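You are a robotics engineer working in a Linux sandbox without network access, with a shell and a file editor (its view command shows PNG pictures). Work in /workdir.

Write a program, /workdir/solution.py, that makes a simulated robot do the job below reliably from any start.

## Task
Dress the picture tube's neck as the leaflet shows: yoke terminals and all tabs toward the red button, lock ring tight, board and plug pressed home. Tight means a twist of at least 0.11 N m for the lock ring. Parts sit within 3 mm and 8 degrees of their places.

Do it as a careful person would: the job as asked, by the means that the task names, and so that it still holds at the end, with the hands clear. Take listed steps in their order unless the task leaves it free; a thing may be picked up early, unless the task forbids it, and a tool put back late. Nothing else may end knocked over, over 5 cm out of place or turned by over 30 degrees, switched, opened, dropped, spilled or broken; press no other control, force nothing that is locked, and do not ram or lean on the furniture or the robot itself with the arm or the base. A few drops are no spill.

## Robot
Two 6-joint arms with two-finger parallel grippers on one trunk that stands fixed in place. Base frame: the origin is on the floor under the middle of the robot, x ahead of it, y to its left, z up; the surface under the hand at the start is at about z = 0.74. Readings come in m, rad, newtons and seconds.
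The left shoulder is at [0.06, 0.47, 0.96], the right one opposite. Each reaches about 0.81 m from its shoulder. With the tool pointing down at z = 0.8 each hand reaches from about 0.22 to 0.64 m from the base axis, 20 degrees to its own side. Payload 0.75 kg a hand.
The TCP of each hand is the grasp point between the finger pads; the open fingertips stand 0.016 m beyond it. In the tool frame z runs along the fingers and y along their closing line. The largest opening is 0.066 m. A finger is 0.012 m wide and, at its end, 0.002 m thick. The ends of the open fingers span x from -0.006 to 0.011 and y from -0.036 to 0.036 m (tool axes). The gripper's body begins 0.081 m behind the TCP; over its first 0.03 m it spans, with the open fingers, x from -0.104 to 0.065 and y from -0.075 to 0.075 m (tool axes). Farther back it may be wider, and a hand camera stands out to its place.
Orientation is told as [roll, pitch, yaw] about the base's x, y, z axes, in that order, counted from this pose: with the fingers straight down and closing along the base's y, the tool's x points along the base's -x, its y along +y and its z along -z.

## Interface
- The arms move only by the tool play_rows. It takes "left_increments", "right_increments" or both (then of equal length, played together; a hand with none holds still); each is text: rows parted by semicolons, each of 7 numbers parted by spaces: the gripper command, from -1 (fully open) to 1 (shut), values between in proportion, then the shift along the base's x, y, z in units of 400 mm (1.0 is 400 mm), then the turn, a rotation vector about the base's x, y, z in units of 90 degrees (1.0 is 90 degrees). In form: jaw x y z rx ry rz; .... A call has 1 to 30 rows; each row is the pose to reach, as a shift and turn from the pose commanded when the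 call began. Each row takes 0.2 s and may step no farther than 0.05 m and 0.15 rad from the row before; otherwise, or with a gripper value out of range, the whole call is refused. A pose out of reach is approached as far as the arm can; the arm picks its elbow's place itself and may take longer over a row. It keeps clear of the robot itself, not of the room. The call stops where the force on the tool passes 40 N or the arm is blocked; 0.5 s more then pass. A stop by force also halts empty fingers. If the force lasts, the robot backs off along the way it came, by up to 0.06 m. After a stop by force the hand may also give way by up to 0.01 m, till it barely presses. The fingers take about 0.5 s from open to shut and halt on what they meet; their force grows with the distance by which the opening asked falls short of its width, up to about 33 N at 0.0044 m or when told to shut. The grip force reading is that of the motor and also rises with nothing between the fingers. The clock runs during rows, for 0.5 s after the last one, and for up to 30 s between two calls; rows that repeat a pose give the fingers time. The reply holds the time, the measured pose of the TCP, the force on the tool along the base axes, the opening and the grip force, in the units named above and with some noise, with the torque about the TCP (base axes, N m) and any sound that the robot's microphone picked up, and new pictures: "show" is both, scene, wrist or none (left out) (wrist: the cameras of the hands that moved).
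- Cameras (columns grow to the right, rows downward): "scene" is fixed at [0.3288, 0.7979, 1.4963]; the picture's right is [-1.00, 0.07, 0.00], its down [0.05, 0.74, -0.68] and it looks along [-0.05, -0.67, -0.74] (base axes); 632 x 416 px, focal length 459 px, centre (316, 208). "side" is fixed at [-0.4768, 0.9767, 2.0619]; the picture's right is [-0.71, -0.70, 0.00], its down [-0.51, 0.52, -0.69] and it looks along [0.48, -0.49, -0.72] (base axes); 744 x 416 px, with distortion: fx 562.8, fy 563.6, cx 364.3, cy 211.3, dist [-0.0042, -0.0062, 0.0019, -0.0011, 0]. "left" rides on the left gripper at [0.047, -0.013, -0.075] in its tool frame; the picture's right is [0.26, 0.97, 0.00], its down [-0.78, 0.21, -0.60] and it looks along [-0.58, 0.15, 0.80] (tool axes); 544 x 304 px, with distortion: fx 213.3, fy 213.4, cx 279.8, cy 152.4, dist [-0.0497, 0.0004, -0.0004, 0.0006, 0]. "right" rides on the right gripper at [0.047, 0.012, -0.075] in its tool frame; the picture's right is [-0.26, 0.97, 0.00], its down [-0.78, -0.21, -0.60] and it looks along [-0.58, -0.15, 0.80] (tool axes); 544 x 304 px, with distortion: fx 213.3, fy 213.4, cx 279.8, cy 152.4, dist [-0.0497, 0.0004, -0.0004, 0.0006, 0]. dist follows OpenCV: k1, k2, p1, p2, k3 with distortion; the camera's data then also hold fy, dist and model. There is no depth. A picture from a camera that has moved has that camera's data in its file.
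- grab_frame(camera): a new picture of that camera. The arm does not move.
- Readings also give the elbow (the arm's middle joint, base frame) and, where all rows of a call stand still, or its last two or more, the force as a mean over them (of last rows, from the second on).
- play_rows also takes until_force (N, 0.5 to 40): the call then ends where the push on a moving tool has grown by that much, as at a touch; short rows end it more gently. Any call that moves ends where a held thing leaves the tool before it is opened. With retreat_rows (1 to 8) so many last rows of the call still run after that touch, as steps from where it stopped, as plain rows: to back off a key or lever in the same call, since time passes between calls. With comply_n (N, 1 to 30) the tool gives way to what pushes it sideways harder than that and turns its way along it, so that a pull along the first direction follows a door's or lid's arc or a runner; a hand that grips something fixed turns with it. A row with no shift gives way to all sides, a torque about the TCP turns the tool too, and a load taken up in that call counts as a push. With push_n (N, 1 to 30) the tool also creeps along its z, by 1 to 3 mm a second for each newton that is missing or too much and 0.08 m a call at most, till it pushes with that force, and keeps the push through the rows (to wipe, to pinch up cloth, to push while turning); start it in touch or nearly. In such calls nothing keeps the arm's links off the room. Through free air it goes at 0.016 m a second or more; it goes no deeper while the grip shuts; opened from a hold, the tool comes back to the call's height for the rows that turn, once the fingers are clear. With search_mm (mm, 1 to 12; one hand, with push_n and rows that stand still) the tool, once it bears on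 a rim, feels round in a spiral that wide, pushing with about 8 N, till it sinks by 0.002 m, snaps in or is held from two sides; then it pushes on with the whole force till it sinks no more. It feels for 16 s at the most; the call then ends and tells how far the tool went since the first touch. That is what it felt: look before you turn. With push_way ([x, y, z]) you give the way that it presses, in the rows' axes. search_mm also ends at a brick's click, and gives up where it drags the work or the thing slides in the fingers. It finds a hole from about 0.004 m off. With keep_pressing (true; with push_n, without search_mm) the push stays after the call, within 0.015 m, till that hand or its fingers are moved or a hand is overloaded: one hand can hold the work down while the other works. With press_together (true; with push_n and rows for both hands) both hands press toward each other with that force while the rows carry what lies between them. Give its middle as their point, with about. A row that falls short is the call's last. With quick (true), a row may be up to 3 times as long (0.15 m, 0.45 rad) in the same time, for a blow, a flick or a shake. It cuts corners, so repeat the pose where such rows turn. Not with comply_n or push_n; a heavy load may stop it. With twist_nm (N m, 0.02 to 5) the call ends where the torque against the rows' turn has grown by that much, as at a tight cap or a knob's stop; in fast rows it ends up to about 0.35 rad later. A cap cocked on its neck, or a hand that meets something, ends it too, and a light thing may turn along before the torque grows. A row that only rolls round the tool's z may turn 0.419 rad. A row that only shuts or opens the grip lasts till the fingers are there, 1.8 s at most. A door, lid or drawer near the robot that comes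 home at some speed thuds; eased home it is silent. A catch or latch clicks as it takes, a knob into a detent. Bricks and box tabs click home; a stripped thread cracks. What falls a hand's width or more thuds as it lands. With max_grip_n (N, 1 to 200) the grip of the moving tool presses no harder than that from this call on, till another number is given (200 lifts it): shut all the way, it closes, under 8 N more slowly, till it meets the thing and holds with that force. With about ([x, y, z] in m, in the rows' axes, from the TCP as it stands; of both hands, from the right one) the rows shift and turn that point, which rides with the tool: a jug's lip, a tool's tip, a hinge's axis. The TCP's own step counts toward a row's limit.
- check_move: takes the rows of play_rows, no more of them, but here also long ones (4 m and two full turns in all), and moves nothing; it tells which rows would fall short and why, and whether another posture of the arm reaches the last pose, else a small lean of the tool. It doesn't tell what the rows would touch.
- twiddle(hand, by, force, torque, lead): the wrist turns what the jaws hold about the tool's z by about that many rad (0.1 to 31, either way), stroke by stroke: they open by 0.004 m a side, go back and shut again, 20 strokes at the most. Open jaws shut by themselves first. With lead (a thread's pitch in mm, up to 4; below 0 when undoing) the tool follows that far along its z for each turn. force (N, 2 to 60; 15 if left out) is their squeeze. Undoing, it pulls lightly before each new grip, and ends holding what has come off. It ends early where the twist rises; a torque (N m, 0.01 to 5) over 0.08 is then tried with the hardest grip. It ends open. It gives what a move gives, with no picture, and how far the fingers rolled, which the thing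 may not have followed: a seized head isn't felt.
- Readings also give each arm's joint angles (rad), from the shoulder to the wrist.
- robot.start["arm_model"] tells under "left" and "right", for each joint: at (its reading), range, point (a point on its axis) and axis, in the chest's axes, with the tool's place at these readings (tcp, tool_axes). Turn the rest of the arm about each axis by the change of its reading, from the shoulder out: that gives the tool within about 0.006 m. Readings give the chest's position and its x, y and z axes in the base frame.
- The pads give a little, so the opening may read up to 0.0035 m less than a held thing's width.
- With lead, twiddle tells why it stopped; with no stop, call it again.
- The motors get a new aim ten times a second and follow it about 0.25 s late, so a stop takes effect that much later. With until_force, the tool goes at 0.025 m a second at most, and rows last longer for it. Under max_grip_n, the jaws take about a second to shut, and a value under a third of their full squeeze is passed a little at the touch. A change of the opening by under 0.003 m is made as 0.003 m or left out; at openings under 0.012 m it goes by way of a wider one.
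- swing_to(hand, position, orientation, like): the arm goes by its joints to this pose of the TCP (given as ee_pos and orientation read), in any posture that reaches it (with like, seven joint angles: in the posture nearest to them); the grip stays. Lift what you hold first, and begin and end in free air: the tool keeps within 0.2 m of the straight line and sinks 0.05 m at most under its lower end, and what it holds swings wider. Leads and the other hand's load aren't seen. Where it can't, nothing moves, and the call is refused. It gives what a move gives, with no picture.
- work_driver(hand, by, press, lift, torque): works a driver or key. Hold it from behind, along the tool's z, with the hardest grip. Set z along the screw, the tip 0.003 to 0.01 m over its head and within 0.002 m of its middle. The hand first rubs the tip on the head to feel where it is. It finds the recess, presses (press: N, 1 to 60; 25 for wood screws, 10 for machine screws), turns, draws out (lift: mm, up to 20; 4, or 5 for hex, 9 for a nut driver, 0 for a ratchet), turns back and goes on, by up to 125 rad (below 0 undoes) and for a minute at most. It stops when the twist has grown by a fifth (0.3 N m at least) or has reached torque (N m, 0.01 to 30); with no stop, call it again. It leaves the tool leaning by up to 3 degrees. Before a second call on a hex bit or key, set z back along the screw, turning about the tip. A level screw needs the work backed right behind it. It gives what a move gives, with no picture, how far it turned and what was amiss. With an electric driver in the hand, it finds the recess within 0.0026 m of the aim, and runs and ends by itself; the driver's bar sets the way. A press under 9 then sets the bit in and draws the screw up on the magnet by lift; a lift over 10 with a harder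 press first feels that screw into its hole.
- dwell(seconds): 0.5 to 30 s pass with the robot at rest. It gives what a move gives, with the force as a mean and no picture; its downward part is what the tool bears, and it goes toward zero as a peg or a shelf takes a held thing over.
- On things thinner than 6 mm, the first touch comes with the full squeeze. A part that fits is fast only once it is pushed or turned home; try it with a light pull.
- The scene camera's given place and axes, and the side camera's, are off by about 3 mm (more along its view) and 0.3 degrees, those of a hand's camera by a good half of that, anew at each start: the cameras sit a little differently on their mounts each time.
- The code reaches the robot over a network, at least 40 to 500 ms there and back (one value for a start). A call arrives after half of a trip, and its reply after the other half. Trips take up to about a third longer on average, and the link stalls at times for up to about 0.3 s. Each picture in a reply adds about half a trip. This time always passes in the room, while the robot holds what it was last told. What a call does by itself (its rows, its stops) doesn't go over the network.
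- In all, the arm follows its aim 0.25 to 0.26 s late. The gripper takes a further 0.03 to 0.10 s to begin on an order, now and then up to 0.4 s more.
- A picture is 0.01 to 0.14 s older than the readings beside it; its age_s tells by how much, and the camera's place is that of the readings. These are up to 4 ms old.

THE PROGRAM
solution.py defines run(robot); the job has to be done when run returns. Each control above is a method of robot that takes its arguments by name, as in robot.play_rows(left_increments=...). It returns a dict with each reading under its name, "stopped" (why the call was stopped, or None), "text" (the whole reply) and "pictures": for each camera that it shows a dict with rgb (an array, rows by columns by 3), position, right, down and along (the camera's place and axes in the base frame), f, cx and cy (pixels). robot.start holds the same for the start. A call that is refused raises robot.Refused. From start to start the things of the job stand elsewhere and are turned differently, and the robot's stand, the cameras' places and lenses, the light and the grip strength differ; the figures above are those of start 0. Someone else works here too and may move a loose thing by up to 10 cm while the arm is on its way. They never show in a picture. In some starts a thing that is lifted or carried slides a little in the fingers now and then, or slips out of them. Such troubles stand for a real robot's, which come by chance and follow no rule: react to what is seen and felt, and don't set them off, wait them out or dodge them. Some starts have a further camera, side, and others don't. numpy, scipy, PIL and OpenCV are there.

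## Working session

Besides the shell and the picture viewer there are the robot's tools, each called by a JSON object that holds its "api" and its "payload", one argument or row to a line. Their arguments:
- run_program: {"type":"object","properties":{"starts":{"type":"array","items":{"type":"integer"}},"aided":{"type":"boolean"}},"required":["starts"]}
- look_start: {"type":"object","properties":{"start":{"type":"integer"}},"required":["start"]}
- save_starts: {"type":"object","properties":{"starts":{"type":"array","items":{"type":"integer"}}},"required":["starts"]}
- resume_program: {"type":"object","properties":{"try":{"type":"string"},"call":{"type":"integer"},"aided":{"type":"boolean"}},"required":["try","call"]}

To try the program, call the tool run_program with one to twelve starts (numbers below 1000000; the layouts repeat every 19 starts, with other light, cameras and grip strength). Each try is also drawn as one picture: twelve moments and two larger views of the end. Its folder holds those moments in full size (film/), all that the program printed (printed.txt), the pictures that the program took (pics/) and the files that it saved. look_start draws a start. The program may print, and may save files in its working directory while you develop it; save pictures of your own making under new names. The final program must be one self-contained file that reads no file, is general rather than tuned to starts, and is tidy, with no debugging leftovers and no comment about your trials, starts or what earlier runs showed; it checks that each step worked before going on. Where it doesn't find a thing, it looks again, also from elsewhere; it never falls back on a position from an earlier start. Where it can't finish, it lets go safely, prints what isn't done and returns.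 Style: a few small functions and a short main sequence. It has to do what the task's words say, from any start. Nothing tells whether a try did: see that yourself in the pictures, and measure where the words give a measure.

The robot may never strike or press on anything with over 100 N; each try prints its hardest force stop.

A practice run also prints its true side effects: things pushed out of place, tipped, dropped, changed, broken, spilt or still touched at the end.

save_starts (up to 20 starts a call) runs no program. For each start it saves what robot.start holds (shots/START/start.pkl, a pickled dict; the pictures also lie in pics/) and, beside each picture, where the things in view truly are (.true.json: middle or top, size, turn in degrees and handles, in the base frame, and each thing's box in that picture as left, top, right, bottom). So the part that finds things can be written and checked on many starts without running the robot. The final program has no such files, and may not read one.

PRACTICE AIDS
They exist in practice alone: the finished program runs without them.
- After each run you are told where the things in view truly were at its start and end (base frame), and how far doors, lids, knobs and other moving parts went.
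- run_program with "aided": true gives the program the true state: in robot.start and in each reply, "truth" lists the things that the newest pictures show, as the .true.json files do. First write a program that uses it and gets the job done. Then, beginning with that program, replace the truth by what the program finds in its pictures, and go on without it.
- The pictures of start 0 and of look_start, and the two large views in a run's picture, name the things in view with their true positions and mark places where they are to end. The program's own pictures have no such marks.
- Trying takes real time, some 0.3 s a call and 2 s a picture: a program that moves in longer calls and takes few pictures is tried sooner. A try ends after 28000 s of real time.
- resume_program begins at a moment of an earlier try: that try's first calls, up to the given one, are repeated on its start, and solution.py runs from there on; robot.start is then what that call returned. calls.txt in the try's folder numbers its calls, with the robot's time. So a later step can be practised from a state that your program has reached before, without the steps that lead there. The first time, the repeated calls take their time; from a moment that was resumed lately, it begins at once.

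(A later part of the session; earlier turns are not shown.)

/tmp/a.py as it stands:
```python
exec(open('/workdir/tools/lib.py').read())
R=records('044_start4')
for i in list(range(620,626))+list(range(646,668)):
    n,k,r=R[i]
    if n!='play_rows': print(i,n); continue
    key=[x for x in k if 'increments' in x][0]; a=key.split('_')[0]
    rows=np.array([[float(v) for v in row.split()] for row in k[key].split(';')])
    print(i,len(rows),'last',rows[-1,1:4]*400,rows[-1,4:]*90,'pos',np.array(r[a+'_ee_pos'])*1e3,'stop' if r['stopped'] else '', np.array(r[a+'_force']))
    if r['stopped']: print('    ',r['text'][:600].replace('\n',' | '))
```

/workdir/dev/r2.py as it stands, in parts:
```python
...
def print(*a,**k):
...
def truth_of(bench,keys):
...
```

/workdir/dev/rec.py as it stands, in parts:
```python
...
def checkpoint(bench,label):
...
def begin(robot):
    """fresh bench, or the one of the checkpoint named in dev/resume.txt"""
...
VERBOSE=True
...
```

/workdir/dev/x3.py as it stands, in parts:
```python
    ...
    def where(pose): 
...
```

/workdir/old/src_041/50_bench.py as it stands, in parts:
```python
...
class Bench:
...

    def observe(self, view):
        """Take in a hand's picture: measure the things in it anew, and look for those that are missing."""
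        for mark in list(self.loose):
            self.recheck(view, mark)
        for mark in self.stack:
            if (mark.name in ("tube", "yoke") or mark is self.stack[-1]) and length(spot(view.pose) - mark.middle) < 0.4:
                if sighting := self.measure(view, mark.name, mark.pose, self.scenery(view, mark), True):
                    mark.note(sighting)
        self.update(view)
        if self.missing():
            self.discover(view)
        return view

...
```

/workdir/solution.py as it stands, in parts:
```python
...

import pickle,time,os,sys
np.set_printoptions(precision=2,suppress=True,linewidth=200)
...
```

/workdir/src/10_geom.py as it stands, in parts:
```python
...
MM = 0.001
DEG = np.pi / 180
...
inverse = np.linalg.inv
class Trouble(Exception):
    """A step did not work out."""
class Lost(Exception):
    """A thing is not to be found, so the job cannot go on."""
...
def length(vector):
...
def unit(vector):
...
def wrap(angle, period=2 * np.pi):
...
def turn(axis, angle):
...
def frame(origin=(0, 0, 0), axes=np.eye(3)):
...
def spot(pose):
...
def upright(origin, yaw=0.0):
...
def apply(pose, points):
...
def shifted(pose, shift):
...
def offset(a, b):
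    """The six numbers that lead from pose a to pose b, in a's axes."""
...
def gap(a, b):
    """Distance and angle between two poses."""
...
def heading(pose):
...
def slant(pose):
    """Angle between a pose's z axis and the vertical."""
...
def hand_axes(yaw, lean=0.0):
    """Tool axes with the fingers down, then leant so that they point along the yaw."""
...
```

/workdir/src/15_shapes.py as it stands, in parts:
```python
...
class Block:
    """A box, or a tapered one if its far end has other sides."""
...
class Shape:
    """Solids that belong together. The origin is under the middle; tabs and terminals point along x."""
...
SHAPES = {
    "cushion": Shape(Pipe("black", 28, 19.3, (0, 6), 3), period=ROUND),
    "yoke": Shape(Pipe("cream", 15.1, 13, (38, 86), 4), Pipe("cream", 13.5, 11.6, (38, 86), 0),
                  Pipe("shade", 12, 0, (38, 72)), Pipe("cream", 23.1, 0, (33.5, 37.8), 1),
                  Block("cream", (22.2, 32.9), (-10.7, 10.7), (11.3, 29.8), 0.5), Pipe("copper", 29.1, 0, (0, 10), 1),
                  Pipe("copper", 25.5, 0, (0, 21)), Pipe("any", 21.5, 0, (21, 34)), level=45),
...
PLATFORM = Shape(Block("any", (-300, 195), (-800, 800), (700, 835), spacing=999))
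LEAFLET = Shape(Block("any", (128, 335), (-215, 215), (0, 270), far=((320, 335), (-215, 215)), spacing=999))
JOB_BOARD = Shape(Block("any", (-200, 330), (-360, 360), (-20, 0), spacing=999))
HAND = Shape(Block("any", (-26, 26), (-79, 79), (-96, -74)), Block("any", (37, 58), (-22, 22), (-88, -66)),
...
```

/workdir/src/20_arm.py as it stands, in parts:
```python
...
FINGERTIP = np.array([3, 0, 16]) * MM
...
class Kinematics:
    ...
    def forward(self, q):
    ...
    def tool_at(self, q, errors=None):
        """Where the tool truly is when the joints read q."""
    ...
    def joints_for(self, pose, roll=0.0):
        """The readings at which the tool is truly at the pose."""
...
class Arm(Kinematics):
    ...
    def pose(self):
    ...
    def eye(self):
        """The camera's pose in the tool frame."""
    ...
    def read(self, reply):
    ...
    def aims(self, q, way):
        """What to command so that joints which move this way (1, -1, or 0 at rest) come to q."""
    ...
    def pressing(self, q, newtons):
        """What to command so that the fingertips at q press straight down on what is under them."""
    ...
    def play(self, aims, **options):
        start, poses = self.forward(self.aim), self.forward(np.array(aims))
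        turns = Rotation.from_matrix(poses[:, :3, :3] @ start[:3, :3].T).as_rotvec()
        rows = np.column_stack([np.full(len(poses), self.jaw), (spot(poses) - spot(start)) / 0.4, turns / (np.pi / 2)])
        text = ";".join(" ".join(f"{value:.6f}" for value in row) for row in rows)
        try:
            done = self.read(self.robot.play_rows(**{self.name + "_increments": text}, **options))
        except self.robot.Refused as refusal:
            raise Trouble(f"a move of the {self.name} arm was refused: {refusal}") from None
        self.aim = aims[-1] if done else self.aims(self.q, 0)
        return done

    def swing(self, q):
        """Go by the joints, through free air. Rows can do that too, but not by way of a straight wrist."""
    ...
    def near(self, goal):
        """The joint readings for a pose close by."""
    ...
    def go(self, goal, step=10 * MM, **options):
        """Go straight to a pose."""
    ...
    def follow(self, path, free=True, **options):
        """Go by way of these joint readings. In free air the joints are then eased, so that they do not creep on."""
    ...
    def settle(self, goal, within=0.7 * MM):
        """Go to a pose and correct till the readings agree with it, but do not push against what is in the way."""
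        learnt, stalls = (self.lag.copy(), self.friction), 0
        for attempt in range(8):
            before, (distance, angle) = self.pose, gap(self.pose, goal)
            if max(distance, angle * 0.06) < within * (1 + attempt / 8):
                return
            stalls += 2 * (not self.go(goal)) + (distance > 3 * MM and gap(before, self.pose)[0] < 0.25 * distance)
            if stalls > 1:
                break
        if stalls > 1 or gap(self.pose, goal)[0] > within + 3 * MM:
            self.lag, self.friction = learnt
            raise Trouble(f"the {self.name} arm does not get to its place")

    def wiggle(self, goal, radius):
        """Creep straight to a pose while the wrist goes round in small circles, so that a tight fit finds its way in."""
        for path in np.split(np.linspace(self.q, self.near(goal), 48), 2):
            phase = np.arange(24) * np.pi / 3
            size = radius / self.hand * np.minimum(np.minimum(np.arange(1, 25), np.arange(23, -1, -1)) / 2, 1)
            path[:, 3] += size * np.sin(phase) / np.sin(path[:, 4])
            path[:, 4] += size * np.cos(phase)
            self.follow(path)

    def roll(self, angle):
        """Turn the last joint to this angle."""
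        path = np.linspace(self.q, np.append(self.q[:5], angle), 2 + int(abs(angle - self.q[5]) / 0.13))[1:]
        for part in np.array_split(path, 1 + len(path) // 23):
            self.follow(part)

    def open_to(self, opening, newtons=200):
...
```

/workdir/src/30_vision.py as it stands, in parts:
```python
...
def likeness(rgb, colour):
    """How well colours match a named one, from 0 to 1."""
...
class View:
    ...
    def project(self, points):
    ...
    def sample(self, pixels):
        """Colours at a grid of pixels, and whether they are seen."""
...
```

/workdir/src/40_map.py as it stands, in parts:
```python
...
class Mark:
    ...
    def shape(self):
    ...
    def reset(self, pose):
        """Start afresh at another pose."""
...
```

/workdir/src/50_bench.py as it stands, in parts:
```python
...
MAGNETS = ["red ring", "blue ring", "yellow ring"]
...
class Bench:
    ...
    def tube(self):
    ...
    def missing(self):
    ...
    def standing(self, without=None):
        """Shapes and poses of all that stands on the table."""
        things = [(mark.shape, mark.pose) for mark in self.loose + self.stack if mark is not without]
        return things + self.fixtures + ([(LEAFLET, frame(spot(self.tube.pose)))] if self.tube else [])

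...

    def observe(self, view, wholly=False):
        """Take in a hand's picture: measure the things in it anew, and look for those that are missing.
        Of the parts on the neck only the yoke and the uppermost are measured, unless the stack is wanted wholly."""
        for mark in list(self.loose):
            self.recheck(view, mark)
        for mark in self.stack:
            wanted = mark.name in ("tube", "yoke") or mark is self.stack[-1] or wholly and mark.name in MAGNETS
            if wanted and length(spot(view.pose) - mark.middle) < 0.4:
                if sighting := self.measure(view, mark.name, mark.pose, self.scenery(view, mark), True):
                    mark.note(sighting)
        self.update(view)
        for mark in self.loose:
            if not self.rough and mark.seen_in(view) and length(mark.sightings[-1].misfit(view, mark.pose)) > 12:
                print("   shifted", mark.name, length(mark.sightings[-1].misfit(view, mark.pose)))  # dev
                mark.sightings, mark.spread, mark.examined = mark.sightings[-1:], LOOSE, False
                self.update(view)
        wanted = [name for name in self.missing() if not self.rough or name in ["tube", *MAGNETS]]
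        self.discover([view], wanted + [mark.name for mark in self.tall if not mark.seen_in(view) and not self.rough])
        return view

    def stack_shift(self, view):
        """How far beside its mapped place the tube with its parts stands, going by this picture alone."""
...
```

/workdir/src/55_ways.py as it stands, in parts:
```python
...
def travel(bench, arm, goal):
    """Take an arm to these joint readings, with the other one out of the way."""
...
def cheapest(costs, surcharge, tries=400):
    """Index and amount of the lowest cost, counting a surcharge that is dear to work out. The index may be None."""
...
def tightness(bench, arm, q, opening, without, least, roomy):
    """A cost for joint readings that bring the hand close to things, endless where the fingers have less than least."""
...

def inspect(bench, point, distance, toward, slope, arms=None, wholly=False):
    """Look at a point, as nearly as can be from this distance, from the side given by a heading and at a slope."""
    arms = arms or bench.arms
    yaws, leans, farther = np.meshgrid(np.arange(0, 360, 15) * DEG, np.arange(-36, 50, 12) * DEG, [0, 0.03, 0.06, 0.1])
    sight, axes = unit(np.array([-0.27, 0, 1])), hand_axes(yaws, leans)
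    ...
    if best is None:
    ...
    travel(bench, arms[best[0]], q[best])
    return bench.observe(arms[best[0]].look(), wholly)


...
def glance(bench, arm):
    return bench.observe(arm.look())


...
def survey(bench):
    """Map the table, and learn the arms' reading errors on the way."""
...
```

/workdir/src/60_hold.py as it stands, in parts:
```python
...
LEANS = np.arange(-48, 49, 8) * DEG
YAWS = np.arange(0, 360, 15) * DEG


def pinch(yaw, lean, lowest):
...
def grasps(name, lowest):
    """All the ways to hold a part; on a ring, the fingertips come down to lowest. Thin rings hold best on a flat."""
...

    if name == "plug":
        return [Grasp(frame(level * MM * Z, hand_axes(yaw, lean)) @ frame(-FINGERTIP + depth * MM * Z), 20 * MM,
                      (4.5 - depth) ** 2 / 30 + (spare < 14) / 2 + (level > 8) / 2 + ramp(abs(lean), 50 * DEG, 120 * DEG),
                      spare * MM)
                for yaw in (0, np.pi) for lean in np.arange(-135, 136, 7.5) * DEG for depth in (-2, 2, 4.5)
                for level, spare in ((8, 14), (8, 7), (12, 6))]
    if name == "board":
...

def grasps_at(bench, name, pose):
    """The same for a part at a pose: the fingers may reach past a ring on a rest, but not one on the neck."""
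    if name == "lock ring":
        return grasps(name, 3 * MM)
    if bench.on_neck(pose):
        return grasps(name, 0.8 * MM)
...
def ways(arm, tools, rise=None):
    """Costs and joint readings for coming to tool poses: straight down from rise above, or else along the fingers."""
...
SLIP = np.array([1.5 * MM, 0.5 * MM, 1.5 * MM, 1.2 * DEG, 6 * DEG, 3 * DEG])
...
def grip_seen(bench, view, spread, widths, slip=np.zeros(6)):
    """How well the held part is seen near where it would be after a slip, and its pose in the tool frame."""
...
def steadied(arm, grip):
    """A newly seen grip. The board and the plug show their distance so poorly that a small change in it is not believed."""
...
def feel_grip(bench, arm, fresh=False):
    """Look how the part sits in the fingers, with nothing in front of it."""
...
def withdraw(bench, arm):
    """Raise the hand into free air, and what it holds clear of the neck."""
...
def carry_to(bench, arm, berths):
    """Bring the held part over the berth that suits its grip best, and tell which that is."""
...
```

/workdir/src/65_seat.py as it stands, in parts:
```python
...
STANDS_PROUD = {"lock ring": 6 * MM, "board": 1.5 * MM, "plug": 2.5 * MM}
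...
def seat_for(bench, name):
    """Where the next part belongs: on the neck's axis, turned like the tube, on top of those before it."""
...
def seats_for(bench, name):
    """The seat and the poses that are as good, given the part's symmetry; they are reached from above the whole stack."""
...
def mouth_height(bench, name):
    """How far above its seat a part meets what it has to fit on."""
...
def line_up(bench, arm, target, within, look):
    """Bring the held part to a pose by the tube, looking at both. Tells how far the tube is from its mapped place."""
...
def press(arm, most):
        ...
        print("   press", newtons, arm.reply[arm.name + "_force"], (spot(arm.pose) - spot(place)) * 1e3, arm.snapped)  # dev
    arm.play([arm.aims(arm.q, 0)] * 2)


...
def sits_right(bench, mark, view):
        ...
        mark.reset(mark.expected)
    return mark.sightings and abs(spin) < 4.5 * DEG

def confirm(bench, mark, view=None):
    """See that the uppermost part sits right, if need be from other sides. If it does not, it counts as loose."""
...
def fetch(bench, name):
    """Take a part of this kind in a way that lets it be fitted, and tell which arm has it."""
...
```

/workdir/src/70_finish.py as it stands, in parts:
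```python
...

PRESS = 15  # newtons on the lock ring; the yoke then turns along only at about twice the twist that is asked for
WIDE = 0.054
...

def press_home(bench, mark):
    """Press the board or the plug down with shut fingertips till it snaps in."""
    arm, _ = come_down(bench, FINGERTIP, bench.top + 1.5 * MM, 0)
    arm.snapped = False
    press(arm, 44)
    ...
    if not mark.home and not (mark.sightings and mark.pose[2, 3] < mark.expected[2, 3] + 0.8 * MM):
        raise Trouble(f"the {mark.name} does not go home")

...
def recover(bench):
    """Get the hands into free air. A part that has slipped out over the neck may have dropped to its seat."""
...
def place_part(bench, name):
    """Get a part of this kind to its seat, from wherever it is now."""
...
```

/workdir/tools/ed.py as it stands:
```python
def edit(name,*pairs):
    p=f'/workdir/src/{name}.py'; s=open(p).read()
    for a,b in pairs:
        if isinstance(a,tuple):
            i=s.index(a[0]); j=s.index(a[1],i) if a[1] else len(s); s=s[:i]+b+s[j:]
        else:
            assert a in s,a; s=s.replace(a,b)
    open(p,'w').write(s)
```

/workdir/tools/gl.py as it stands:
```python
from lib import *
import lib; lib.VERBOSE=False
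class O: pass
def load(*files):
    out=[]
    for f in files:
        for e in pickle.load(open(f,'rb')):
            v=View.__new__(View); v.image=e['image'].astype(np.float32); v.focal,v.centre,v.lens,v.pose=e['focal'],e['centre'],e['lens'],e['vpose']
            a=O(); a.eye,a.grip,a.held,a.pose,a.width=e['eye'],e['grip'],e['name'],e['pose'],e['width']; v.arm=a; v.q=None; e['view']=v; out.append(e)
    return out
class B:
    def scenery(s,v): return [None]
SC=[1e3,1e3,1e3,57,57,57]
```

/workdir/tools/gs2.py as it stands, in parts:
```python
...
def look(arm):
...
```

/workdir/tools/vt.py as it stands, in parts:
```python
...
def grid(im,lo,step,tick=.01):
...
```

```bash
cd /workdir; cp -r src old/src_048; cat > /tmp/e1.py <<'EOF'
exec(open('/workdir/tools/ed.py').read())
edit('15_shapes',
 ('''LEAFLET = Shape(Block("any", (128, 335), (-215, 215), (0, 270), far=((320, 335), (-215, 215)), spacing=999))
''','''# Placed like the tube: the leaflet, the shelves on the left, and the neighbour's things on the right.
SURROUNDINGS = Shape(Block("any", (128, 335), (-215, 215), (0, 270), far=((320, 335), (-215, 215)), spacing=999),
                     Block("any", (60, 600), (600, 1000), (0, 900), spacing=999),
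                     Block("any", (-200, 400), (-1000, -590), (0, 110), spacing=999),
                     Block("any", (190, 400), (-900, -420), (0, 270), spacing=999))
'''))
edit('50_bench',('(LEAFLET, frame','(SURROUNDINGS, frame'),
 (('    def observe(self','        for mark in list(self.loose):'),'''    def observe(self, view):
        """Take in a hand's picture: measure the things in it anew, and look for those that are missing.
        Of the parts on the neck only the yoke and the uppermost are measured."""
'''),
 (' or mark is self.stack[-1] or wholly and mark.name in MAGNETS',' or mark is self.stack[-1]'))
edit('55_ways',(', arms=None, wholly=False',', arms=None'),('.look(), wholly)','.look())'))
edit('20_arm',
 ('''        start, poses = self.forward(self.aim), self.forward(np.array(aims))
''','''        lead_in = np.linspace(self.aim, aims[0], 2 + int(gap(*self.forward(np.array([self.aim, aims[0]])))[1] / 0.145))
        start, poses = self.forward(self.aim), self.forward(np.array([*lead_in[1:-1], *aims]))
'''),
 (('            stalls += 2 * (not','    def wiggle'),'''            stalls += 2 * (not self.go(goal)) + (distance > 2.5 * MM and gap(before, self.pose)[0] < 0.25 * distance)
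            if stalls > 1:
                self.lag, self.friction = learnt
                self.ease()
                break
        if gap(self.pose, goal)[0] > within + 3.5 * MM:
            raise Trouble(f"the {self.name} arm does not get to its place")

    def ease(self):
        """Stop pushing on whatever the hand touches."""
        self.play([self.aims(self.q, 0)] * 2)

    def circling(self, count, radius):
        """Changes of the wrist joints that take the fingers round in small circles, row by row."""
        rows, changes = np.arange(count), np.zeros((count, 6))
        size = radius / self.hand * np.minimum(np.minimum(rows + 1, count - 1 - rows) / 2, 1)
        changes[:, 3] = size * np.sin(rows * np.pi / 3) / np.sin(self.q[4])
        changes[:, 4] = size * np.cos(rows * np.pi / 3)
        return changes

'''),
 (('        for path in np.split(np.linspace(self.q, self.near(goal), 48), 2):','    def roll'),'''        for path in np.split(np.linspace(self.q, self.near(goal), 48), 2):
            self.follow(path + self.circling(len(path), radius))

'''))
edit('60_hold',
 ('''    if name == "lock ring":
        return grasps(name, 3 * MM)
''','''    if name == "plug":
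        floor = apply(pose, SHAPES[name].points)[:, 2].min() + 1.5 * MM
        return [grasp for grasp in grasps(name, 0) if apply(pose @ grasp.tool, FINGER_ENDS)[:, 2].min() > floor]
    if name == "lock ring":
        return grasps(name, 3 * MM)
'''),
 ('''YAWS = np.arange(0, 360, 15) * DEG
''','''YAWS = np.arange(0, 360, 15) * DEG
FINGER_ENDS = FINGERTIP + np.array([[-5, 0, 0], [5, 0, 0]]) * MM
'''))
EOF
python3 /tmp/e1.py; cat tools/gs2.py; cat tools/k3.py; cat tools/lib.py; grep -h -i -E "slipped|left the tool" runs/047_*/log.txt runs/047_*/printed.txt runs/048_*/log.txt | sort | uniq -c
```

```text
"""gs2.py out.pkl name runs...: in-hand views (all looks while holding) of these parts, by replay"""
from lib import *
import lib; lib.VERBOSE=False
out=[]; names=sys.argv[2].split(',')
_look=Arm.look
def look(arm):
    v=_look(arm); rob=arm.robot
    if arm.held:
        T=rob.R[rob.n][2].get('truth'); T=T['things'] if isinstance(T,dict) else T
        out.append(dict(d=D,n=rob.n,fresh=False,name=arm.held,grip=arm.grip.copy(),pose=arm.pose,eye=arm.eye,width=arm.width,image=v.image.astype(np.float16),focal=v.focal,centre=v.centre,lens=v.lens,vpose=v.pose,
          truth=true_near(T,arm.held,arm.pose@arm.grip) if T else None,others=[([k for k,s in SHAPES.items() if s is sh],p) for sh,p in B.scenery(v)[:-1]]))
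    return v
Arm.look=look
import io,contextlib,re
for D in sys.argv[3:]:
    for line in open(f'/workdir/runs/{D}/log.txt'):
        m=re.match(r'== checkpoint (\d+) (.*) cpu',line)
        if m and m[2] in names:
            B=replay_from(D,int(m[1]))
            try:
                with contextlib.redirect_stdout(io.StringIO()): place_part(B,m[2])
            except (Replay.End,Trouble,Lost) as e: pass
            print(D,m[1],len(out),flush=True)
pickle.dump(out,open(sys.argv[1],'wb'))
from lib import *
for d,a in (('048_start101',1225),('048_start100',880),('048_start105',915)):
    R=records(d); print(d)
    for i in range(a,len(R)):
        n,k,r=R[i]
        if isinstance(r,str) or n!='play_rows': continue
        rows=(k.get('right_increments') or k.get('left_increments')).count(';')+1
        T=r['truth']; T=T['things'] if isinstance(T,dict) else T
        p=[t for t in T if 'plug' in t['name']]; b=[t for t in T if 'neck board' in t['name']]
        if p and b and p[0]['centre'][2]>.94 and p[0]['centre'][2]<.9595: print(' ',i,rows,(np.array(p[0]['centre'])-b[0]['centre'])*1e3,p[0]['yaw'],p[0]['tilt'],r['right_force'],r.get('heard') or '')
import sys,pickle,json,glob,time,os
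os.environ['OMP_NUM_THREADS']=os.environ['OPENBLAS_NUM_THREADS']='1'
for _f in sorted(glob.glob('/workdir/src/*.py')): exec(compile(open(_f).read(),_f,'exec'))
from PIL import Image
cv2.setNumThreads(1)
np.set_printoptions(precision=2,suppress=True,linewidth=220)
def truth(s):
    d={}
    for f in glob.glob(f'/workdir/shots/{s%19}/pics/*.true.json'):
        for t in json.load(open(f))['things']: d[t['name'],tuple(t['centre'])]=t
    return list(d.values())
RINGS={(-.09,.16):'cushion',(-.09,.24):'red ring',(-.09,.315):'blue ring',(-.005,.315):'spacer',(-.09,-.16):'spacer',(-.09,-.235):'blue ring',(-.09,-.31):'yellow ring',(-.005,-.235):'yellow ring',(-.005,-.31):'red ring'}
def true_poses(s):
    T=truth(s); g=lambda n:[t for t in T if t['name']==n][0]
    tb=np.array(g('picture tube')['centre']); out=[('tube',upright([*tb[:2],MAT],np.pi))]
    for k,n in RINGS.items(): out.append((n,upright([*(tb[:2]+k),.756],0 if k in((-.09,.24),(-.09,-.31)) else np.pi)))
    for n,m in(('lock ring','lock ring'),('board','neck board'),('yoke','deflection yoke')):
        t=g(m); P=upright([*t['centre'][:2],MAT],(t['yaw']-90)*DEG)
        out.append((n,P@frame([-.0025,0,0]) if n=='yoke' else P))
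    return out
def overlay(view,items,size=300,zoom=None):
    """items: (shape, pose in camera, others); crop round the first"""
    c=view.project(apply(items[0][1],items[0][0].points)); lo,hi=c.min(0),c.max(0); mid=(lo+hi)/2; half=zoom or max((hi-lo).max()*.62,14); k=size/2/half
    M=np.array([[-k,0,size/2+k*mid[0]],[0,-k,size/2+k*mid[1]]])
    im=(255*np.clip(view.image[...,:3]/235,0,1)**.75)*(0.55+.45*view.image[...,3:])+(1-view.image[...,3:])*[0,0,40]
    im=cv2.warpAffine(im.astype(np.uint8),M,(size,size),flags=cv2.INTER_CUBIC)
    for shape,pose,others in items:
        pts,_,_,px,n,a,b=expected_edges(view,shape,pose,others)
        if len(pts)==0: continue
        sh,ok=find_edges(view,px,n,a,b,2)
        for p,q,o in zip(px,px+n*sh[:,None],ok):
            cv2.circle(im,tuple((M@[*p,1]*4).astype(int)),4,(0,255,255) if o else (255,0,255),-1,cv2.LINE_AA,2)
            if o: cv2.line(im,tuple((M@[*p,1]*4).astype(int)),tuple((M@[*q,1]*4).astype(int)),(255,255,0),1,cv2.LINE_AA,2)
    return im
def label(im,text):
    for i,t in enumerate(text.split('\n')): cv2.putText(im,t,(2,12+13*i),0,.42,(0,255,0),1,cv2.LINE_AA)
    return im
def sheet(ims,cols=5,name='/workdir/v/a.png'):
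    ims=list(ims)+[ims[0]*0]*(-len(ims)%cols)
    Image.fromarray(np.vstack([np.hstack(ims[i:i+cols]) for i in range(0,len(ims),cols)])).save(name)
def records(d):
    out=[]
    with open(f'/workdir/runs/{d}/rec.pkl','rb') as f:
        while True:
            try: n,k,r=pickle.load(f)
            except (EOFError,pickle.UnpicklingError): return out
            out.append((n,k,r))
def decoded(r): return {**r,'pictures':{c:{**p,'rgb':cv2.imdecode(p['rgb'],1)} for c,p in r['pictures'].items()}}
class Replay:
    class Refused(Exception): pass
    class End(Exception): pass
    def __init__(s,d): s.R=records(d); s.start=decoded(s.R[0][2]); s.n=0
    def __getattr__(s,name):
        def call(**k):
            s.n+=1
            if s.n>=len(s.R) or s.R[s.n][0]!=name: raise s.End(f'call {s.n} {name}')
            if isinstance(s.R[s.n][2],str): raise s.Refused(s.R[s.n][2])
            return decoded(s.R[s.n][2])
        return call
def compare(bench,s):
    TP=true_poses(s); t=[x for x in truth(s) if 'plug' in x['name']][0]; TP.append(('plug',upright(t['centre'],t['yaw']*DEG)))
    shift=spot(bench.tube.pose)-spot(TP[0][1]) if bench.tube else 0*Z; print(' tube shift',shift*1e3,'missing',bench.missing()); 
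    T=bench.tube.pose@inverse(TP[0][1]) if bench.tube else np.eye(4)
    for m in bench.loose+bench.stack:
        P=min([T@P for n,P in TP if n==m.name],key=lambda P:length(spot(P)-spot(m.pose)))
        if m.name=='plug': o=np.r_[(spot(m.pose@frame(4*MM*Z))-spot(P))*1e3,slant(m.pose)/DEG-t['tilt'],m.pose[2,1]/DEG,wrap(np.arctan2(m.pose[1,1],m.pose[0,1])-t['yaw']*DEG,np.pi)/DEG]
        else: o=offset(P,m.pose)*[1e3,1e3,1e3,57,57,57]; o[5]=wrap(o[5],m.shape.period*57.3) if m.shape.period else 0
        if length(o[:3])>1.5 or length(o[3:])>3 or len(m.sightings)<2 or os.environ.get('ALL'): print(f'   {m.name:12s} n={len(m.sightings)}',o.round(1),'flat' if m.spread is FLAT else 'loose')
exec(open('/workdir/dev/rec.py').read())
def replay_from(d,n):
    """bench of checkpoint n, with a robot that replays what followed"""
    r=Replay(d); first=int(open(f'/workdir/runs/{d}/first.txt').read()) if os.path.exists(f'/workdir/runs/{d}/first.txt') else 0
    r.n=n-first; src=d
    if n==first and first: src=open(f'/workdir/runs/{d}/from.txt').read()
    return restore(f'/workdir/runs/{src}/cp_{n}.pkl',r)
np.set_printoptions(precision=2,suppress=True,linewidth=220)
      2 Setback: the cushion has slipped out of the fingers.
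```

```bash
cd /workdir; sed -i "s#glob.glob('/workdir/src/\*.py')#glob.glob('/workdir/'+os.environ.get('SRC','src')+'/*.py')#" tools/lib.py; ls -la /tmp/*.pkl tools/*.pkl 2>/dev/null; cat tools/y7.py; cd tools; python3 k3.py | cut -c1-110 | head -90
```

```text
-rw-r--r-- 1 agent agent 31780632 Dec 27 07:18 /tmp/g1.pkl
-rw-r--r-- 1 agent agent 37077318 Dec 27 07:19 /tmp/g4.pkl
-rw-r--r-- 1 agent agent 79699655 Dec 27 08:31 /tmp/g47.pkl
-rw-r--r-- 1 agent agent   264094 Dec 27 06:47 /tmp/sw.pkl
from gl import *
E=[e for e in load('/tmp/g47.pkl') if e['name']==sys.argv[1]]
ims=[]
for e in E[int(sys.argv[2]):int(sys.argv[3])]:
    v=e['view']; oth=[(SHAPES[k[0]],p) for k,p in e['others'] if k]
    im=overlay(v,[(HELD_SHAPES[e["name"]],inverse(e['eye'])@e['grip'],oth)],380)
    ims.append(label(im,f"{e['d'][4:]} {e['n']}"))
print(len(E)); sheet(ims,4)
048_start101
  1254 27 [-1. -1. 23.] 90.0 3 [-1.6, -0.8, 0.0] 
  1255 27 [-1.  1. 23.] 90.0 3 [-1.5, -3.6, 1.0] 
  1259 4 [-1.  1. 24.] 90.0 2 [-0.8, 0.9, -1.2] 
  1269 27 [ 0.  0. 23.] 90.0 1 [-0.6, -0.7, 1.3] 
  1270 27 [ 0.  1. 22.] 90.0 1 [-1.6, -0.4, 2.7] 
  1274 4 [ 0. -2. 24.] 90.0 1 [1.4, 2.8, -1.3] 
  1278 27 [-1. -1. 24.] 90.0 2 [1.0, 0.4, -0.1] 
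  1279 27 [-1. -1. 23.] 90.0 2 [0.4, -1.4, 1.2] 
  1283 4 [ 3. -1. 24.] 89.0 2 [0.0, -0.4, -0.6] 
  1284 4 [ 3. -1. 24.] 90.0 2 [-1.2, -2.2, -1.7] 
  1288 27 [ 3.  0. 24.] 90.0 2 [0.3, -2.6, 0.0] 
  1289 27 [ 3.  0. 24.] 90.0 2 [1.0, -0.5, 1.3] 
  1351 27 [ 0.  0. 24.] 90.0 1 [2.2, 6.0, 0.4] 
  1352 27 [ 4. -1. 24.] 89.0 0 [0.4, 5.5, 2.0] 
  1359 27 [ 0.  0. 24.] 89.0 1 [-1.4, -0.5, 0.0] 
  1360 27 [ 0.  1. 23.] 89.0 0 [-0.2, 0.5, 0.5] 
  1362 4 [ 0.  1. 23.] 90.0 1 [-2.5, -0.1, 12.8] 
  1363 4 [ 0.  0. 20.] 90.0 1 [-2.4, -7.0, 10.0] 
  1364 4 [ 0.  0. 16.] 90.0 1 [-1.9, -3.9, 10.7] snap
  1365 2 [ 0.  0. 16.] 90.0 1 [-0.7, -2.9, -1.0] 
  1366 3 [ 0.  0. 16.] 90.0 1 [0.3, -1.8, -0.8] 
  1367 5 [ 0.  0. 16.] 90.0 1 [-1.4, -3.3, -1.1] 
  1369 5 [ 0.  0. 16.] 90.0 1 [2.0, 7.3, 1.0] 
  1371 5 [ 0.  0. 16.] 90.0 1 [-0.6, -2.2, -0.4] 
048_start100
  898 27 [ 0.  1. 23.] -90.0 1 [-0.3, 1.1, -0.4] 
  899 27 [ 0.  1. 23.] -90.0 1 [-1.4, -3.5, 2.4] 
  905 27 [ 0.  1. 23.] -90.0 2 [-0.5, 2.3, 0.2] 
  906 27 [ 0.  1. 23.] -90.0 1 [-2.5, -5.2, 2.4] 
  921 27 [ 0.  0. 24.] -90.0 3 [-0.5, -3.2, -0.4] 
  922 27 [ 0.  1. 23.] -90.0 3 [0.7, 0.8, 1.7] 
  931 4 [ 3.  0. 24.] -90.0 3 [-0.5, -4.9, -1.0] 
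  934 27 [ 4.  2. 24.] -90.0 4 [0.4, 1.7, -0.2] 
  935 27 [ 4.  1. 24.] -90.0 4 [0.1, 0.8, 1.6] 
  1004 27 [ 0.  2. 24.] -90.0 0 [-0.1, 1.5, 1.6] 
  1011 27 [ 0.  0. 24.] -90.0 0 [-0.4, 1.1, 1.1] 
  1012 27 [ 0.  1. 24.] -90.0 0 [-0.6, -2.6, 1.6] 
  1016 4 [-3.  0. 24.] -90.0 1 [-0.5, 0.7, -1.0] 
  1023 27 [-2.  0. 24.] -90.0 0 [0.0, 1.0, -1.0] 
  1024 27 [ 0.  0. 24.] -90.0 0 [0.0, -0.9, 1.1] 
  1034 27 [ 1.  2. 24.] -90.0 0 [-0.7, 0.5, -0.1] 
  1035 27 [ 1.  1. 23.] -90.0 4 [-1.5, -4.1, 1.9] 
  1119 27 [-7.  1. 22.] -91.0 18 [-0.9, -1.9, -2.2] 
  1120 27 [-6.  1. 19.] -91.0 17 [-1.2, -0.8, -1.2] 
  1122 4 [-6.  0. 18.] -91.0 17 [0.1, 1.2, 9.3] 
  1123 4 [-6.  0. 18.] -91.0 17 [-2.4, -4.5, 9.1] 
  1124 4 [-6.  0. 18.] -91.0 17 [-3.6, -6.1, 11.8] 
  1125 4 [-6.  0. 18.] -91.0 16 [-0.7, 0.8, 15.4] 
  1126 4 [-6.  0. 18.] -91.0 16 [-2.4, -3.6, 16.7] 
  1127 4 [-6.  0. 18.] -91.0 16 [-2.5, -4.7, 17.5] 
  1128 2 [-6.  0. 18.] -91.0 16 [-1.0, -5.5, -2.7] 
048_start105
  923 27 [-2.  0. 24.] 90.0 9 [-1.3, -2.2, -0.8] 
  924 27 [-2.  1. 24.] 90.0 9 [0.1, -3.2, 1.6] 
  933 4 [-2.  0. 24.] 89.0 11 [0.7, 0.1, -2.0] 
  936 27 [-2.  0. 24.] 89.0 11 [-0.4, 3.9, -0.4] 
  937 27 [ 0.  1. 24.] 89.0 11 [0.8, 2.3, -0.2] 
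  946 27 [ 0.  0. 24.] 89.0 11 [1.1, 1.2, -0.9] 
  947 27 [ 2.  0. 23.] 89.0 10 [1.6, 2.7, 0.1] 
  949 4 [ 2.  0. 22.] 89.0 10 [1.4, 5.3, 10.1] 
  950 4 [ 2.  0. 21.] 89.0 10 [0.0, -4.0, 10.3] 
  951 4 [ 2.  0. 21.] 89.0 10 [-0.7, -0.7, 14.7] 
  952 4 [ 2.  0. 21.] 89.0 9 [-1.3, -5.1, 15.2] 
  953 4 [ 2.  0. 21.] 89.0 9 [-1.4, -5.0, 16.7] 
  954 4 [ 2.  0. 21.] 89.0 9 [0.2, 2.1, 20.5] 
  955 2 [ 2.  0. 21.] 89.0 9 [0.1, -4.3, 0.2] 
  956 3 [ 1.  0. 21.] 90.0 4 [-1.2, -3.5, -2.0] 
  957 5 [ 1.  0. 21.] 90.0 4 [2.3, 7.5, 0.0] 
  959 5 [ 1.  0. 21.] 90.0 4 [2.2, 8.1, 0.0] 
  964 3 [ 1.  0. 21.] 90.0 4 [5.9, 10.1, 1.0] 
  968 3 [ 1.  0. 21.] 90.0 4 [2.1, 3.4, 1.7] 
  972 3 [ 1.  0. 21.] 90.0 4 [2.1, 4.1, 0.7] 
  976 3 [ 1.  0. 21.] 90.0 4 [1.4, 1.9, 0.8] 
  980 3 [ 1.  0. 21.] 90.0 4 [0.9, 2.6, 0.6] 
  984 3 [ 1.  0. 21.] 90.0 4 [-3.6, -5.0, 0.4] 
  988 3 [ 1.  0. 21.] 90.0 4 [-3.5, -4.5, 0.1] 
```

```bash
cd /workdir; cat > /tmp/e2.py <<'EOF'
exec(open('/workdir/tools/ed.py').read())
edit('70_finish',
 (('PRESS = 15','def press_home'),'''PRESS = 15  # newtons on the lock ring; without them the yoke turns along before the ring is tight
TWIST = 0.15  # N m
WIDE = 0.054


def come_down(bench, tools, costs, height, opening):
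    """Bring a hand down the neck's axis, in the best of some poses round a point at this height. Tells which, and where."""
    def poses(level):
        return bench.tube.pose @ frame((level - bench.tube.pose[2, 3]) * Z) @ tools

    effort, q = map(np.array, zip(*(ways(arm, poses(height), bench.top + 20 * MM - height) for arm in bench.arms)))
    best, _ = cheapest(effort + costs + [[length(arm.shoulder - bench.tube.middle)] for arm in bench.arms],
                       lambda i: tightness(bench, bench.arms[i[0]], q[i], None, None, 3 * MM, 14 * MM))
    if best is None:
        raise Trouble("no hand gets over the neck")
    arm = bench.arms[best[0]]
    arm.open_to(opening)
    travel(bench, arm, q[best][0])
    for level in (bench.top + 8 * MM, height):
        shift = bench.stack_shift(glance(bench, arm))
        arm.settle(goal := shifted(poses(level)[best[1]], shift))
    return arm, goal


def stroke(arm, place, angle, newtons, **options):
    """Grip the lock ring and turn it clockwise, pressing on it. Tells whether the turn went all the way."""
    def here(rise):
        return arm.tool_at(np.append(arm.near(shifted(place, rise * Z))[:5], arm.q[5]))

    arm.roll(-arm.side * angle / 2)
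    arm.settle(here(0))
    arm.open_to(0)
    if abs(arm.width - 0.041) > 3 * MM:
        arm.open_to(WIDE)
        raise Trouble("the fingers did not close on the lock ring")
    path = np.linspace(arm.q, arm.q + arm.side * angle * np.eye(6)[5], 3 + int(abs(angle) / 0.13))
    arm.play([arm.pressing(path[0], newtons)] * 3)
    done = arm.play([arm.pressing(q, newtons) for q in (*path, path[-1])], **options)
    print("   stroke %.0f" % (angle / DEG), done, "rolled %.0f" % (arm.side * (arm.q[5] - path[0, 5]) / DEG), arm.reply[arm.name + "_force"], arm.reply[arm.name + "_ft_torque"], arm.width, "tip %.1f" % (spot(arm.pose @ frame(FINGERTIP))[2] * 1e3), VERBOSE and truth_of(arm, ["yoke", "lock"]))  # dev
    arm.ease()
    arm.open_to(WIDE)
    arm.go(here(2 * MM))
    return done


def screw_down(arm, place):
    """Turn the lock ring till the twist rises, and again at once in the next stroke. Then give it a last tug."""
    stops = 0
    for _ in range(14):
        stops = 0 if stroke(arm, place, 0.3 if stops else 2.9, PRESS, twist_nm=TWIST) else stops + 1
        if stops == 2:
            return stroke(arm, place, 6 * DEG, PRESS)
    raise Trouble("the lock ring does not get tight")


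def tab_error(bench):
    """How far the terminals and tabs stand clockwise from the red button: the middle of their range."""
    angles = [wrap(heading(bench.tube.pose) - heading(mark.pose)) for mark in bench.stack if mark.name in ("yoke", *MAGNETS)]
    return angles[0] + wrap(np.array(angles) - angles[0])[[np.argmin(angles), np.argmax(angles)]].mean()


def turn_marks(marks, angle):
    for mark in marks:
        mark.reset(mark.pose @ upright(0 * Z, angle))


def tab_turn(bench, arm, place):
    """Roughly how far the uppermost tab has turned from its mapped heading, seen from over the lock ring."""
    top, angles = bench.stack[-2], np.arange(-180, 180) * DEG
    for side in (0, 2.1, -2.1):
        arm.roll(wrap(arm.joints_for(place @ upright(0 * Z, side + tab_error(bench)))[5]))
        view = arm.look()
        points = apply(inverse(view.pose) @ top.pose, turn(Z, angles) @ (np.array([29, 0, 3]) * MM))
        rgb, seen = view.sample(view.project(points)[None])
        scores = ndimage.uniform_filter1d((likeness(rgb, "yellow") * seen)[0], 21, mode="wrap")
        print("   tabs", side, round(scores.max(), 2), angles[scores.argmax()] / DEG)  # dev
        if scores.max() > 0.6:
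            return angles[scores.argmax()]
    raise Trouble("the tabs are not to be seen")


def follow_yoke(bench):
    """Measure the heading of the yoke's terminals from the side. The rings are clamped to it and have turned as it has."""
    yoke = bench.stack[2]
    before = heading(yoke.pose)
    yoke.reset(yoke.pose)
    for side in (-0.5, 0.5, -1, 1):
        if len(yoke.sightings) < 2:
            inspect(bench, spot(bench.tube.pose) + 0.13 * Z, 0.15, before + side, 30 * DEG)
    if not yoke.sightings:
        raise Trouble("the yoke's terminals are not to be seen")
    turn_marks(bench.stack[3:-1], heading(yoke.pose) - before)


def tighten(bench, mark):
    """Screw the lock ring tight. Where the yoke and the rings have gone along, turn them back with it and tighten anew."""
    seat = bench.stack[-2].expected[2, 3] + bench.stack[-2].shape.height
    plumb = frame(0 * Z, hand_axes(np.pi)) @ frame(-FINGERTIP * Z)
    for attempt in range(5):
        arm, place = come_down(bench, plumb[None], 0, seat + 7 * MM, WIDE)
        back = np.clip(-tab_error(bench) - 2 * DEG, -2.9, 2.9) * (attempt > 0)
        if back:
            stroke(arm, place, back + np.sign(back) * DEG, 0)
            turn_marks(bench.stack[2:-1], -back)
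        screw_down(arm, place)
        if abs(angle := tab_turn(bench, arm, place)) > 7 * DEG:
            turn_marks(bench.stack[2:-1], angle)
        mark.reset(frame([*mark.pose[:2, 3], seat], mark.pose[:3, :3]))
        withdraw(bench, arm)
        follow_yoke(bench)
        print("   tight", (mark.pose[2, 3] - seat) * 1e3, tab_error(bench) / DEG, [round(heading(inverse(m.pose) @ bench.tube.pose) / DEG, 1) for m in bench.stack[2:]], [len(m.sightings) for m in bench.stack])  # dev
        if mark.pose[2, 3] > seat + 2 * MM:
            raise Trouble("the lock ring is tight before it is down")
        if abs(tab_error(bench)) < 3 * DEG + attempt * DEG / 2:
            return
    raise Trouble("the tabs do not come to the red button")


'''),
 ('''    arm, _ = come_down(bench, FINGERTIP, bench.top + 1.5 * MM, 0)
''','''    yaws, leans = (grid.ravel() for grid in np.meshgrid(YAWS, LEANS[abs(LEANS) < 25 * DEG]))
    corners = FINGERTIP + 5 * MM * np.outer(np.sign(leans.round(6)), X)
    costs = (leans / (24 * DEG)) ** 2 + np.sin(yaws) ** 2 * (abs(leans) > DEG) + 0.1 * np.cos(yaws)
    arm, _ = come_down(bench, frame(0 * Z, hand_axes(yaws, leans)) @ frame(-corners), costs, bench.top + 1.5 * MM, 0)
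'''),
 ('''        raise Trouble(f"the {mark.name} does not go home")''','''        mark.reset(shifted(mark.expected, STANDS_PROUD[mark.name] * Z))
        confirm(bench, mark)
        raise Trouble(f"the {mark.name} does not go home")'''))
edit('65_seat',('    arm.play([arm.aims(arm.q, 0)] * 2)\n','    arm.ease()\n'),
 ('    return mark.sightings and abs(spin)','    return sum(sighting.share for sighting in mark.sightings) > 0.7 * (mark.name == "plug") and abs(spin)'))
EOF
python3 /tmp/e2.py
cat > dev/x6.py <<'EOF'

def T_of(rob):
    T=rob.last.get('truth') or []; return T['things'] if isinstance(T,dict) else T
def plug_truth(bench):
    T=T_of(bench.robot); p=[t for t in T if 'plug' in t['name']]; b=[t for t in T if 'neck board' in t['name']]
    return ((np.array(p[0]['centre'])-b[0]['centre'])*1e3,p[0]['yaw'],p[0]['tilt']) if p and b else None
def own(arm,newtons,radii):
    q=arm.near(shifted(arm.pose,-2*MM*Z))
    for r in radii:
        arm.play(list(arm.pressing(q,newtons)+arm.circling(14,r*MM)))
        print('      own',r,plug_truth(BENCH),arm.reply[arm.name+'_force'],arm.snapped)
        if arm.snapped: break
    arm.ease()
def builtin(arm,newtons):
    arm.play([arm.aim]*3,push_n=newtons,search_mm=3,push_way=[0,0,-1])
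    print('      builtin',plug_truth(BENCH),arm.reply[arm.name+'_force'],arm.snapped,arm.reply['stopped'])
def run(robot):
    global VERBOSE,BENCH; VERBOSE=False
    bench,resumed=begin(robot); BENCH=bench
    try:
        if not resumed:
            survey(bench); checkpoint(bench,'board')
            place_part(bench,'board')
            if not bench.stack[-1].home: press_home(bench,bench.stack[-1])
            checkpoint(bench,'plug')
            for bench.setbacks in range(4):
                try: recover(bench); arm=fetch(bench,'plug'); break
                except Trouble as t: print('Setback',t)
            checkpoint(bench,'held')
        arm=[a for a in bench.arms if a.held][0]; name='plug'; arm.snapped=False
        seats=seats_for(bench,name); seat=carry_to(bench,arm,seats)
        spin,clear=inverse(seats.poses[0,0])@seat,seats.rise-6*MM
        above=lambda h: shifted(seat_for(bench,name)@spin,h*Z)
        line_up(bench,arm,lambda:above(clear),1.5*MM,feel_grip); mouth=mouth_height(bench,name)
        print('lean',180-slant(arm.pose)/DEG)
        u=unit(np.cross(arm.pose[:3,1],Z)); v=np.cross(Z,u)
        for k,(a,b) in enumerate([(0,0),(1.5,0),(0,1.5),(-1.5,0),(0,-1.5),(0,0)]):
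            for method in ('own','builtin'):
                aside=(a*u+b*v)*MM
                shift=aside+line_up(bench,arm,lambda:shifted(above(mouth+2*MM),aside),.9*MM,glance)
                print('TRIAL',method,a,b,bench.robot.n,plug_truth(bench))
                if method=='own':
                    arm.wiggle(shifted(above(mouth-3*MM),shift)@inverse(arm.grip),MM); print('      wiggled',plug_truth(bench))
                    own(arm,7,(1,2,3))
                else: builtin(arm,6)
                view=glance(bench,arm)
                share,grip=grip_seen(bench,view,SLIP*[.3,.3,.3,.5,1,1],(3,2))
                miss=offset(shifted(above(mouth),bench.stack_shift(view)),arm.pose@steadied(arm,grip))
                print('      seen',miss*[1e3,1e3,1e3,57,57,57],round(share,2),'tipped %.1f'%(gap(grip,arm.grip)[1]/DEG),plug_truth(bench))
                arm.go(shifted(arm.pose,(clear-mouth+7*MM)*Z),3*MM); arm.snapped=False
                if method=='builtin': arm.swing(arm.q)
                print('      back',plug_truth(bench))
                feel_grip(bench,arm)
                if not plug_truth(bench) or plug_truth(bench)[0][2]<25: raise Lost('stuck')
    except (Trouble,Lost) as trouble: print(f"Stopped: {trouble}.")
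    except Overtime: print('end: overtime'); return
EOF
cd tools; python3 names.py; SRC=old/src_048 timeout 550 python3 gs2.py /tmp/g48.pkl plug,board 048_start100 048_start101 048_start105; cat gl.py
```

```text
unused local __init__ z
unused local __init__ x
unused local distance local
unused local match rgb
unused local match rays
unused local genexpr image
unused local expected_edges keep
unused local missing found
unused local scenery camera
unused local examine first
unused local search view
unused local grasps cost
unused local grasps corner
unused local ways back
unused local free_places tube
unused local free_places parts
unused local free_places yaws
unused local way_stations onward
unused local way_stations tries
unused local true_near key
undefined ['self']
048_start100 757 5
048_start100 808 5
048_start101 1142 14
048_start101 1211 32
048_start105 774 36
048_start105 824 36
from lib import *
import lib; lib.VERBOSE=False
class O: pass
def load(*files):
    out=[]
    for f in files:
        for e in pickle.load(open(f,'rb')):
            v=View.__new__(View); v.image=e['image'].astype(np.float32); v.focal,v.centre,v.lens,v.pose=e['focal'],e['centre'],e['lens'],e['vpose']
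            a=O(); a.eye,a.grip,a.held,a.pose,a.width=e['eye'],e['grip'],e['name'],e['pose'],e['width']; v.arm=a; v.q=None; e['view']=v; out.append(e)
    return out
class B:
    def scenery(s,v): return [None]
SC=[1e3,1e3,1e3,57,57,57]
```

```bash
cd /workdir; mkdir -p old/x48; python3 - <<'EOF'
s=open('/workdir/runs/048_start100/solution.py').read()
open('/workdir/old/x48/a.py','w').write(s[:s.index('import pickle,time,os,sys')])
EOF
diff <(cat old/src_048/*.py) old/x48/a.py; cd tools; SRC=old/x48 timeout 550 python3 gs2.py /tmp/g48.pkl plug,board 048_start100 048_start101 048_start105; grep -n -A12 "checkpoint 808" ../runs/048_start100/log.txt | cut -c1-150
```

```text
2028a2029
> 
048_start100 757 5
048_start100 808 5
048_start101 1142 14
048_start101 1211 32
048_start105 774 36
048_start105 824 36
225:== checkpoint 808 plug cpu 151
226-plug right cost 0.14 lean 60 False [ 0.55  0.54  2.06 -0.47  0.99  2.68] cpu 151 1457.2
227-   mark [-0.02  0.02 -0.04  0.32 -0.34  0.96] True 0.96
228-   mark [-0.04  0.04  0.    0.08 -0.01  0.05] True 0.99
229-Setback: the right arm does not get to its place.
230-   examined plug [ 341.59 -390.81  745.92] slant 90 [np.float64(0.81), np.float64(0.88), np.float64(0.94)]
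231-plug right cost 0.18 lean 60 False [ 0.55  0.54  2.06 -0.47  1.    2.67] cpu 164 1497.0
232-   mark [-0.15  0.03 -0.02  0.24 -0.23  0.46] True 0.97
233-   mark [-0.09 -0.02 -0.    0.18  0.05 -0.35] True 0.93
234-Setback: the right arm does not get to its place.
235-   examined plug [ 341.42 -390.72  745.93] slant 89 [np.float64(0.86), np.float64(0.89), np.float64(0.94)]
236-plug right cost 0.46 lean 60 False [ 0.54  0.54  2.06 -0.45  0.99  2.66] cpu 180 1543.3
237-   mark [-0.1  -0.06 -0.03  0.23 -0.22  0.31] True 0.99
```

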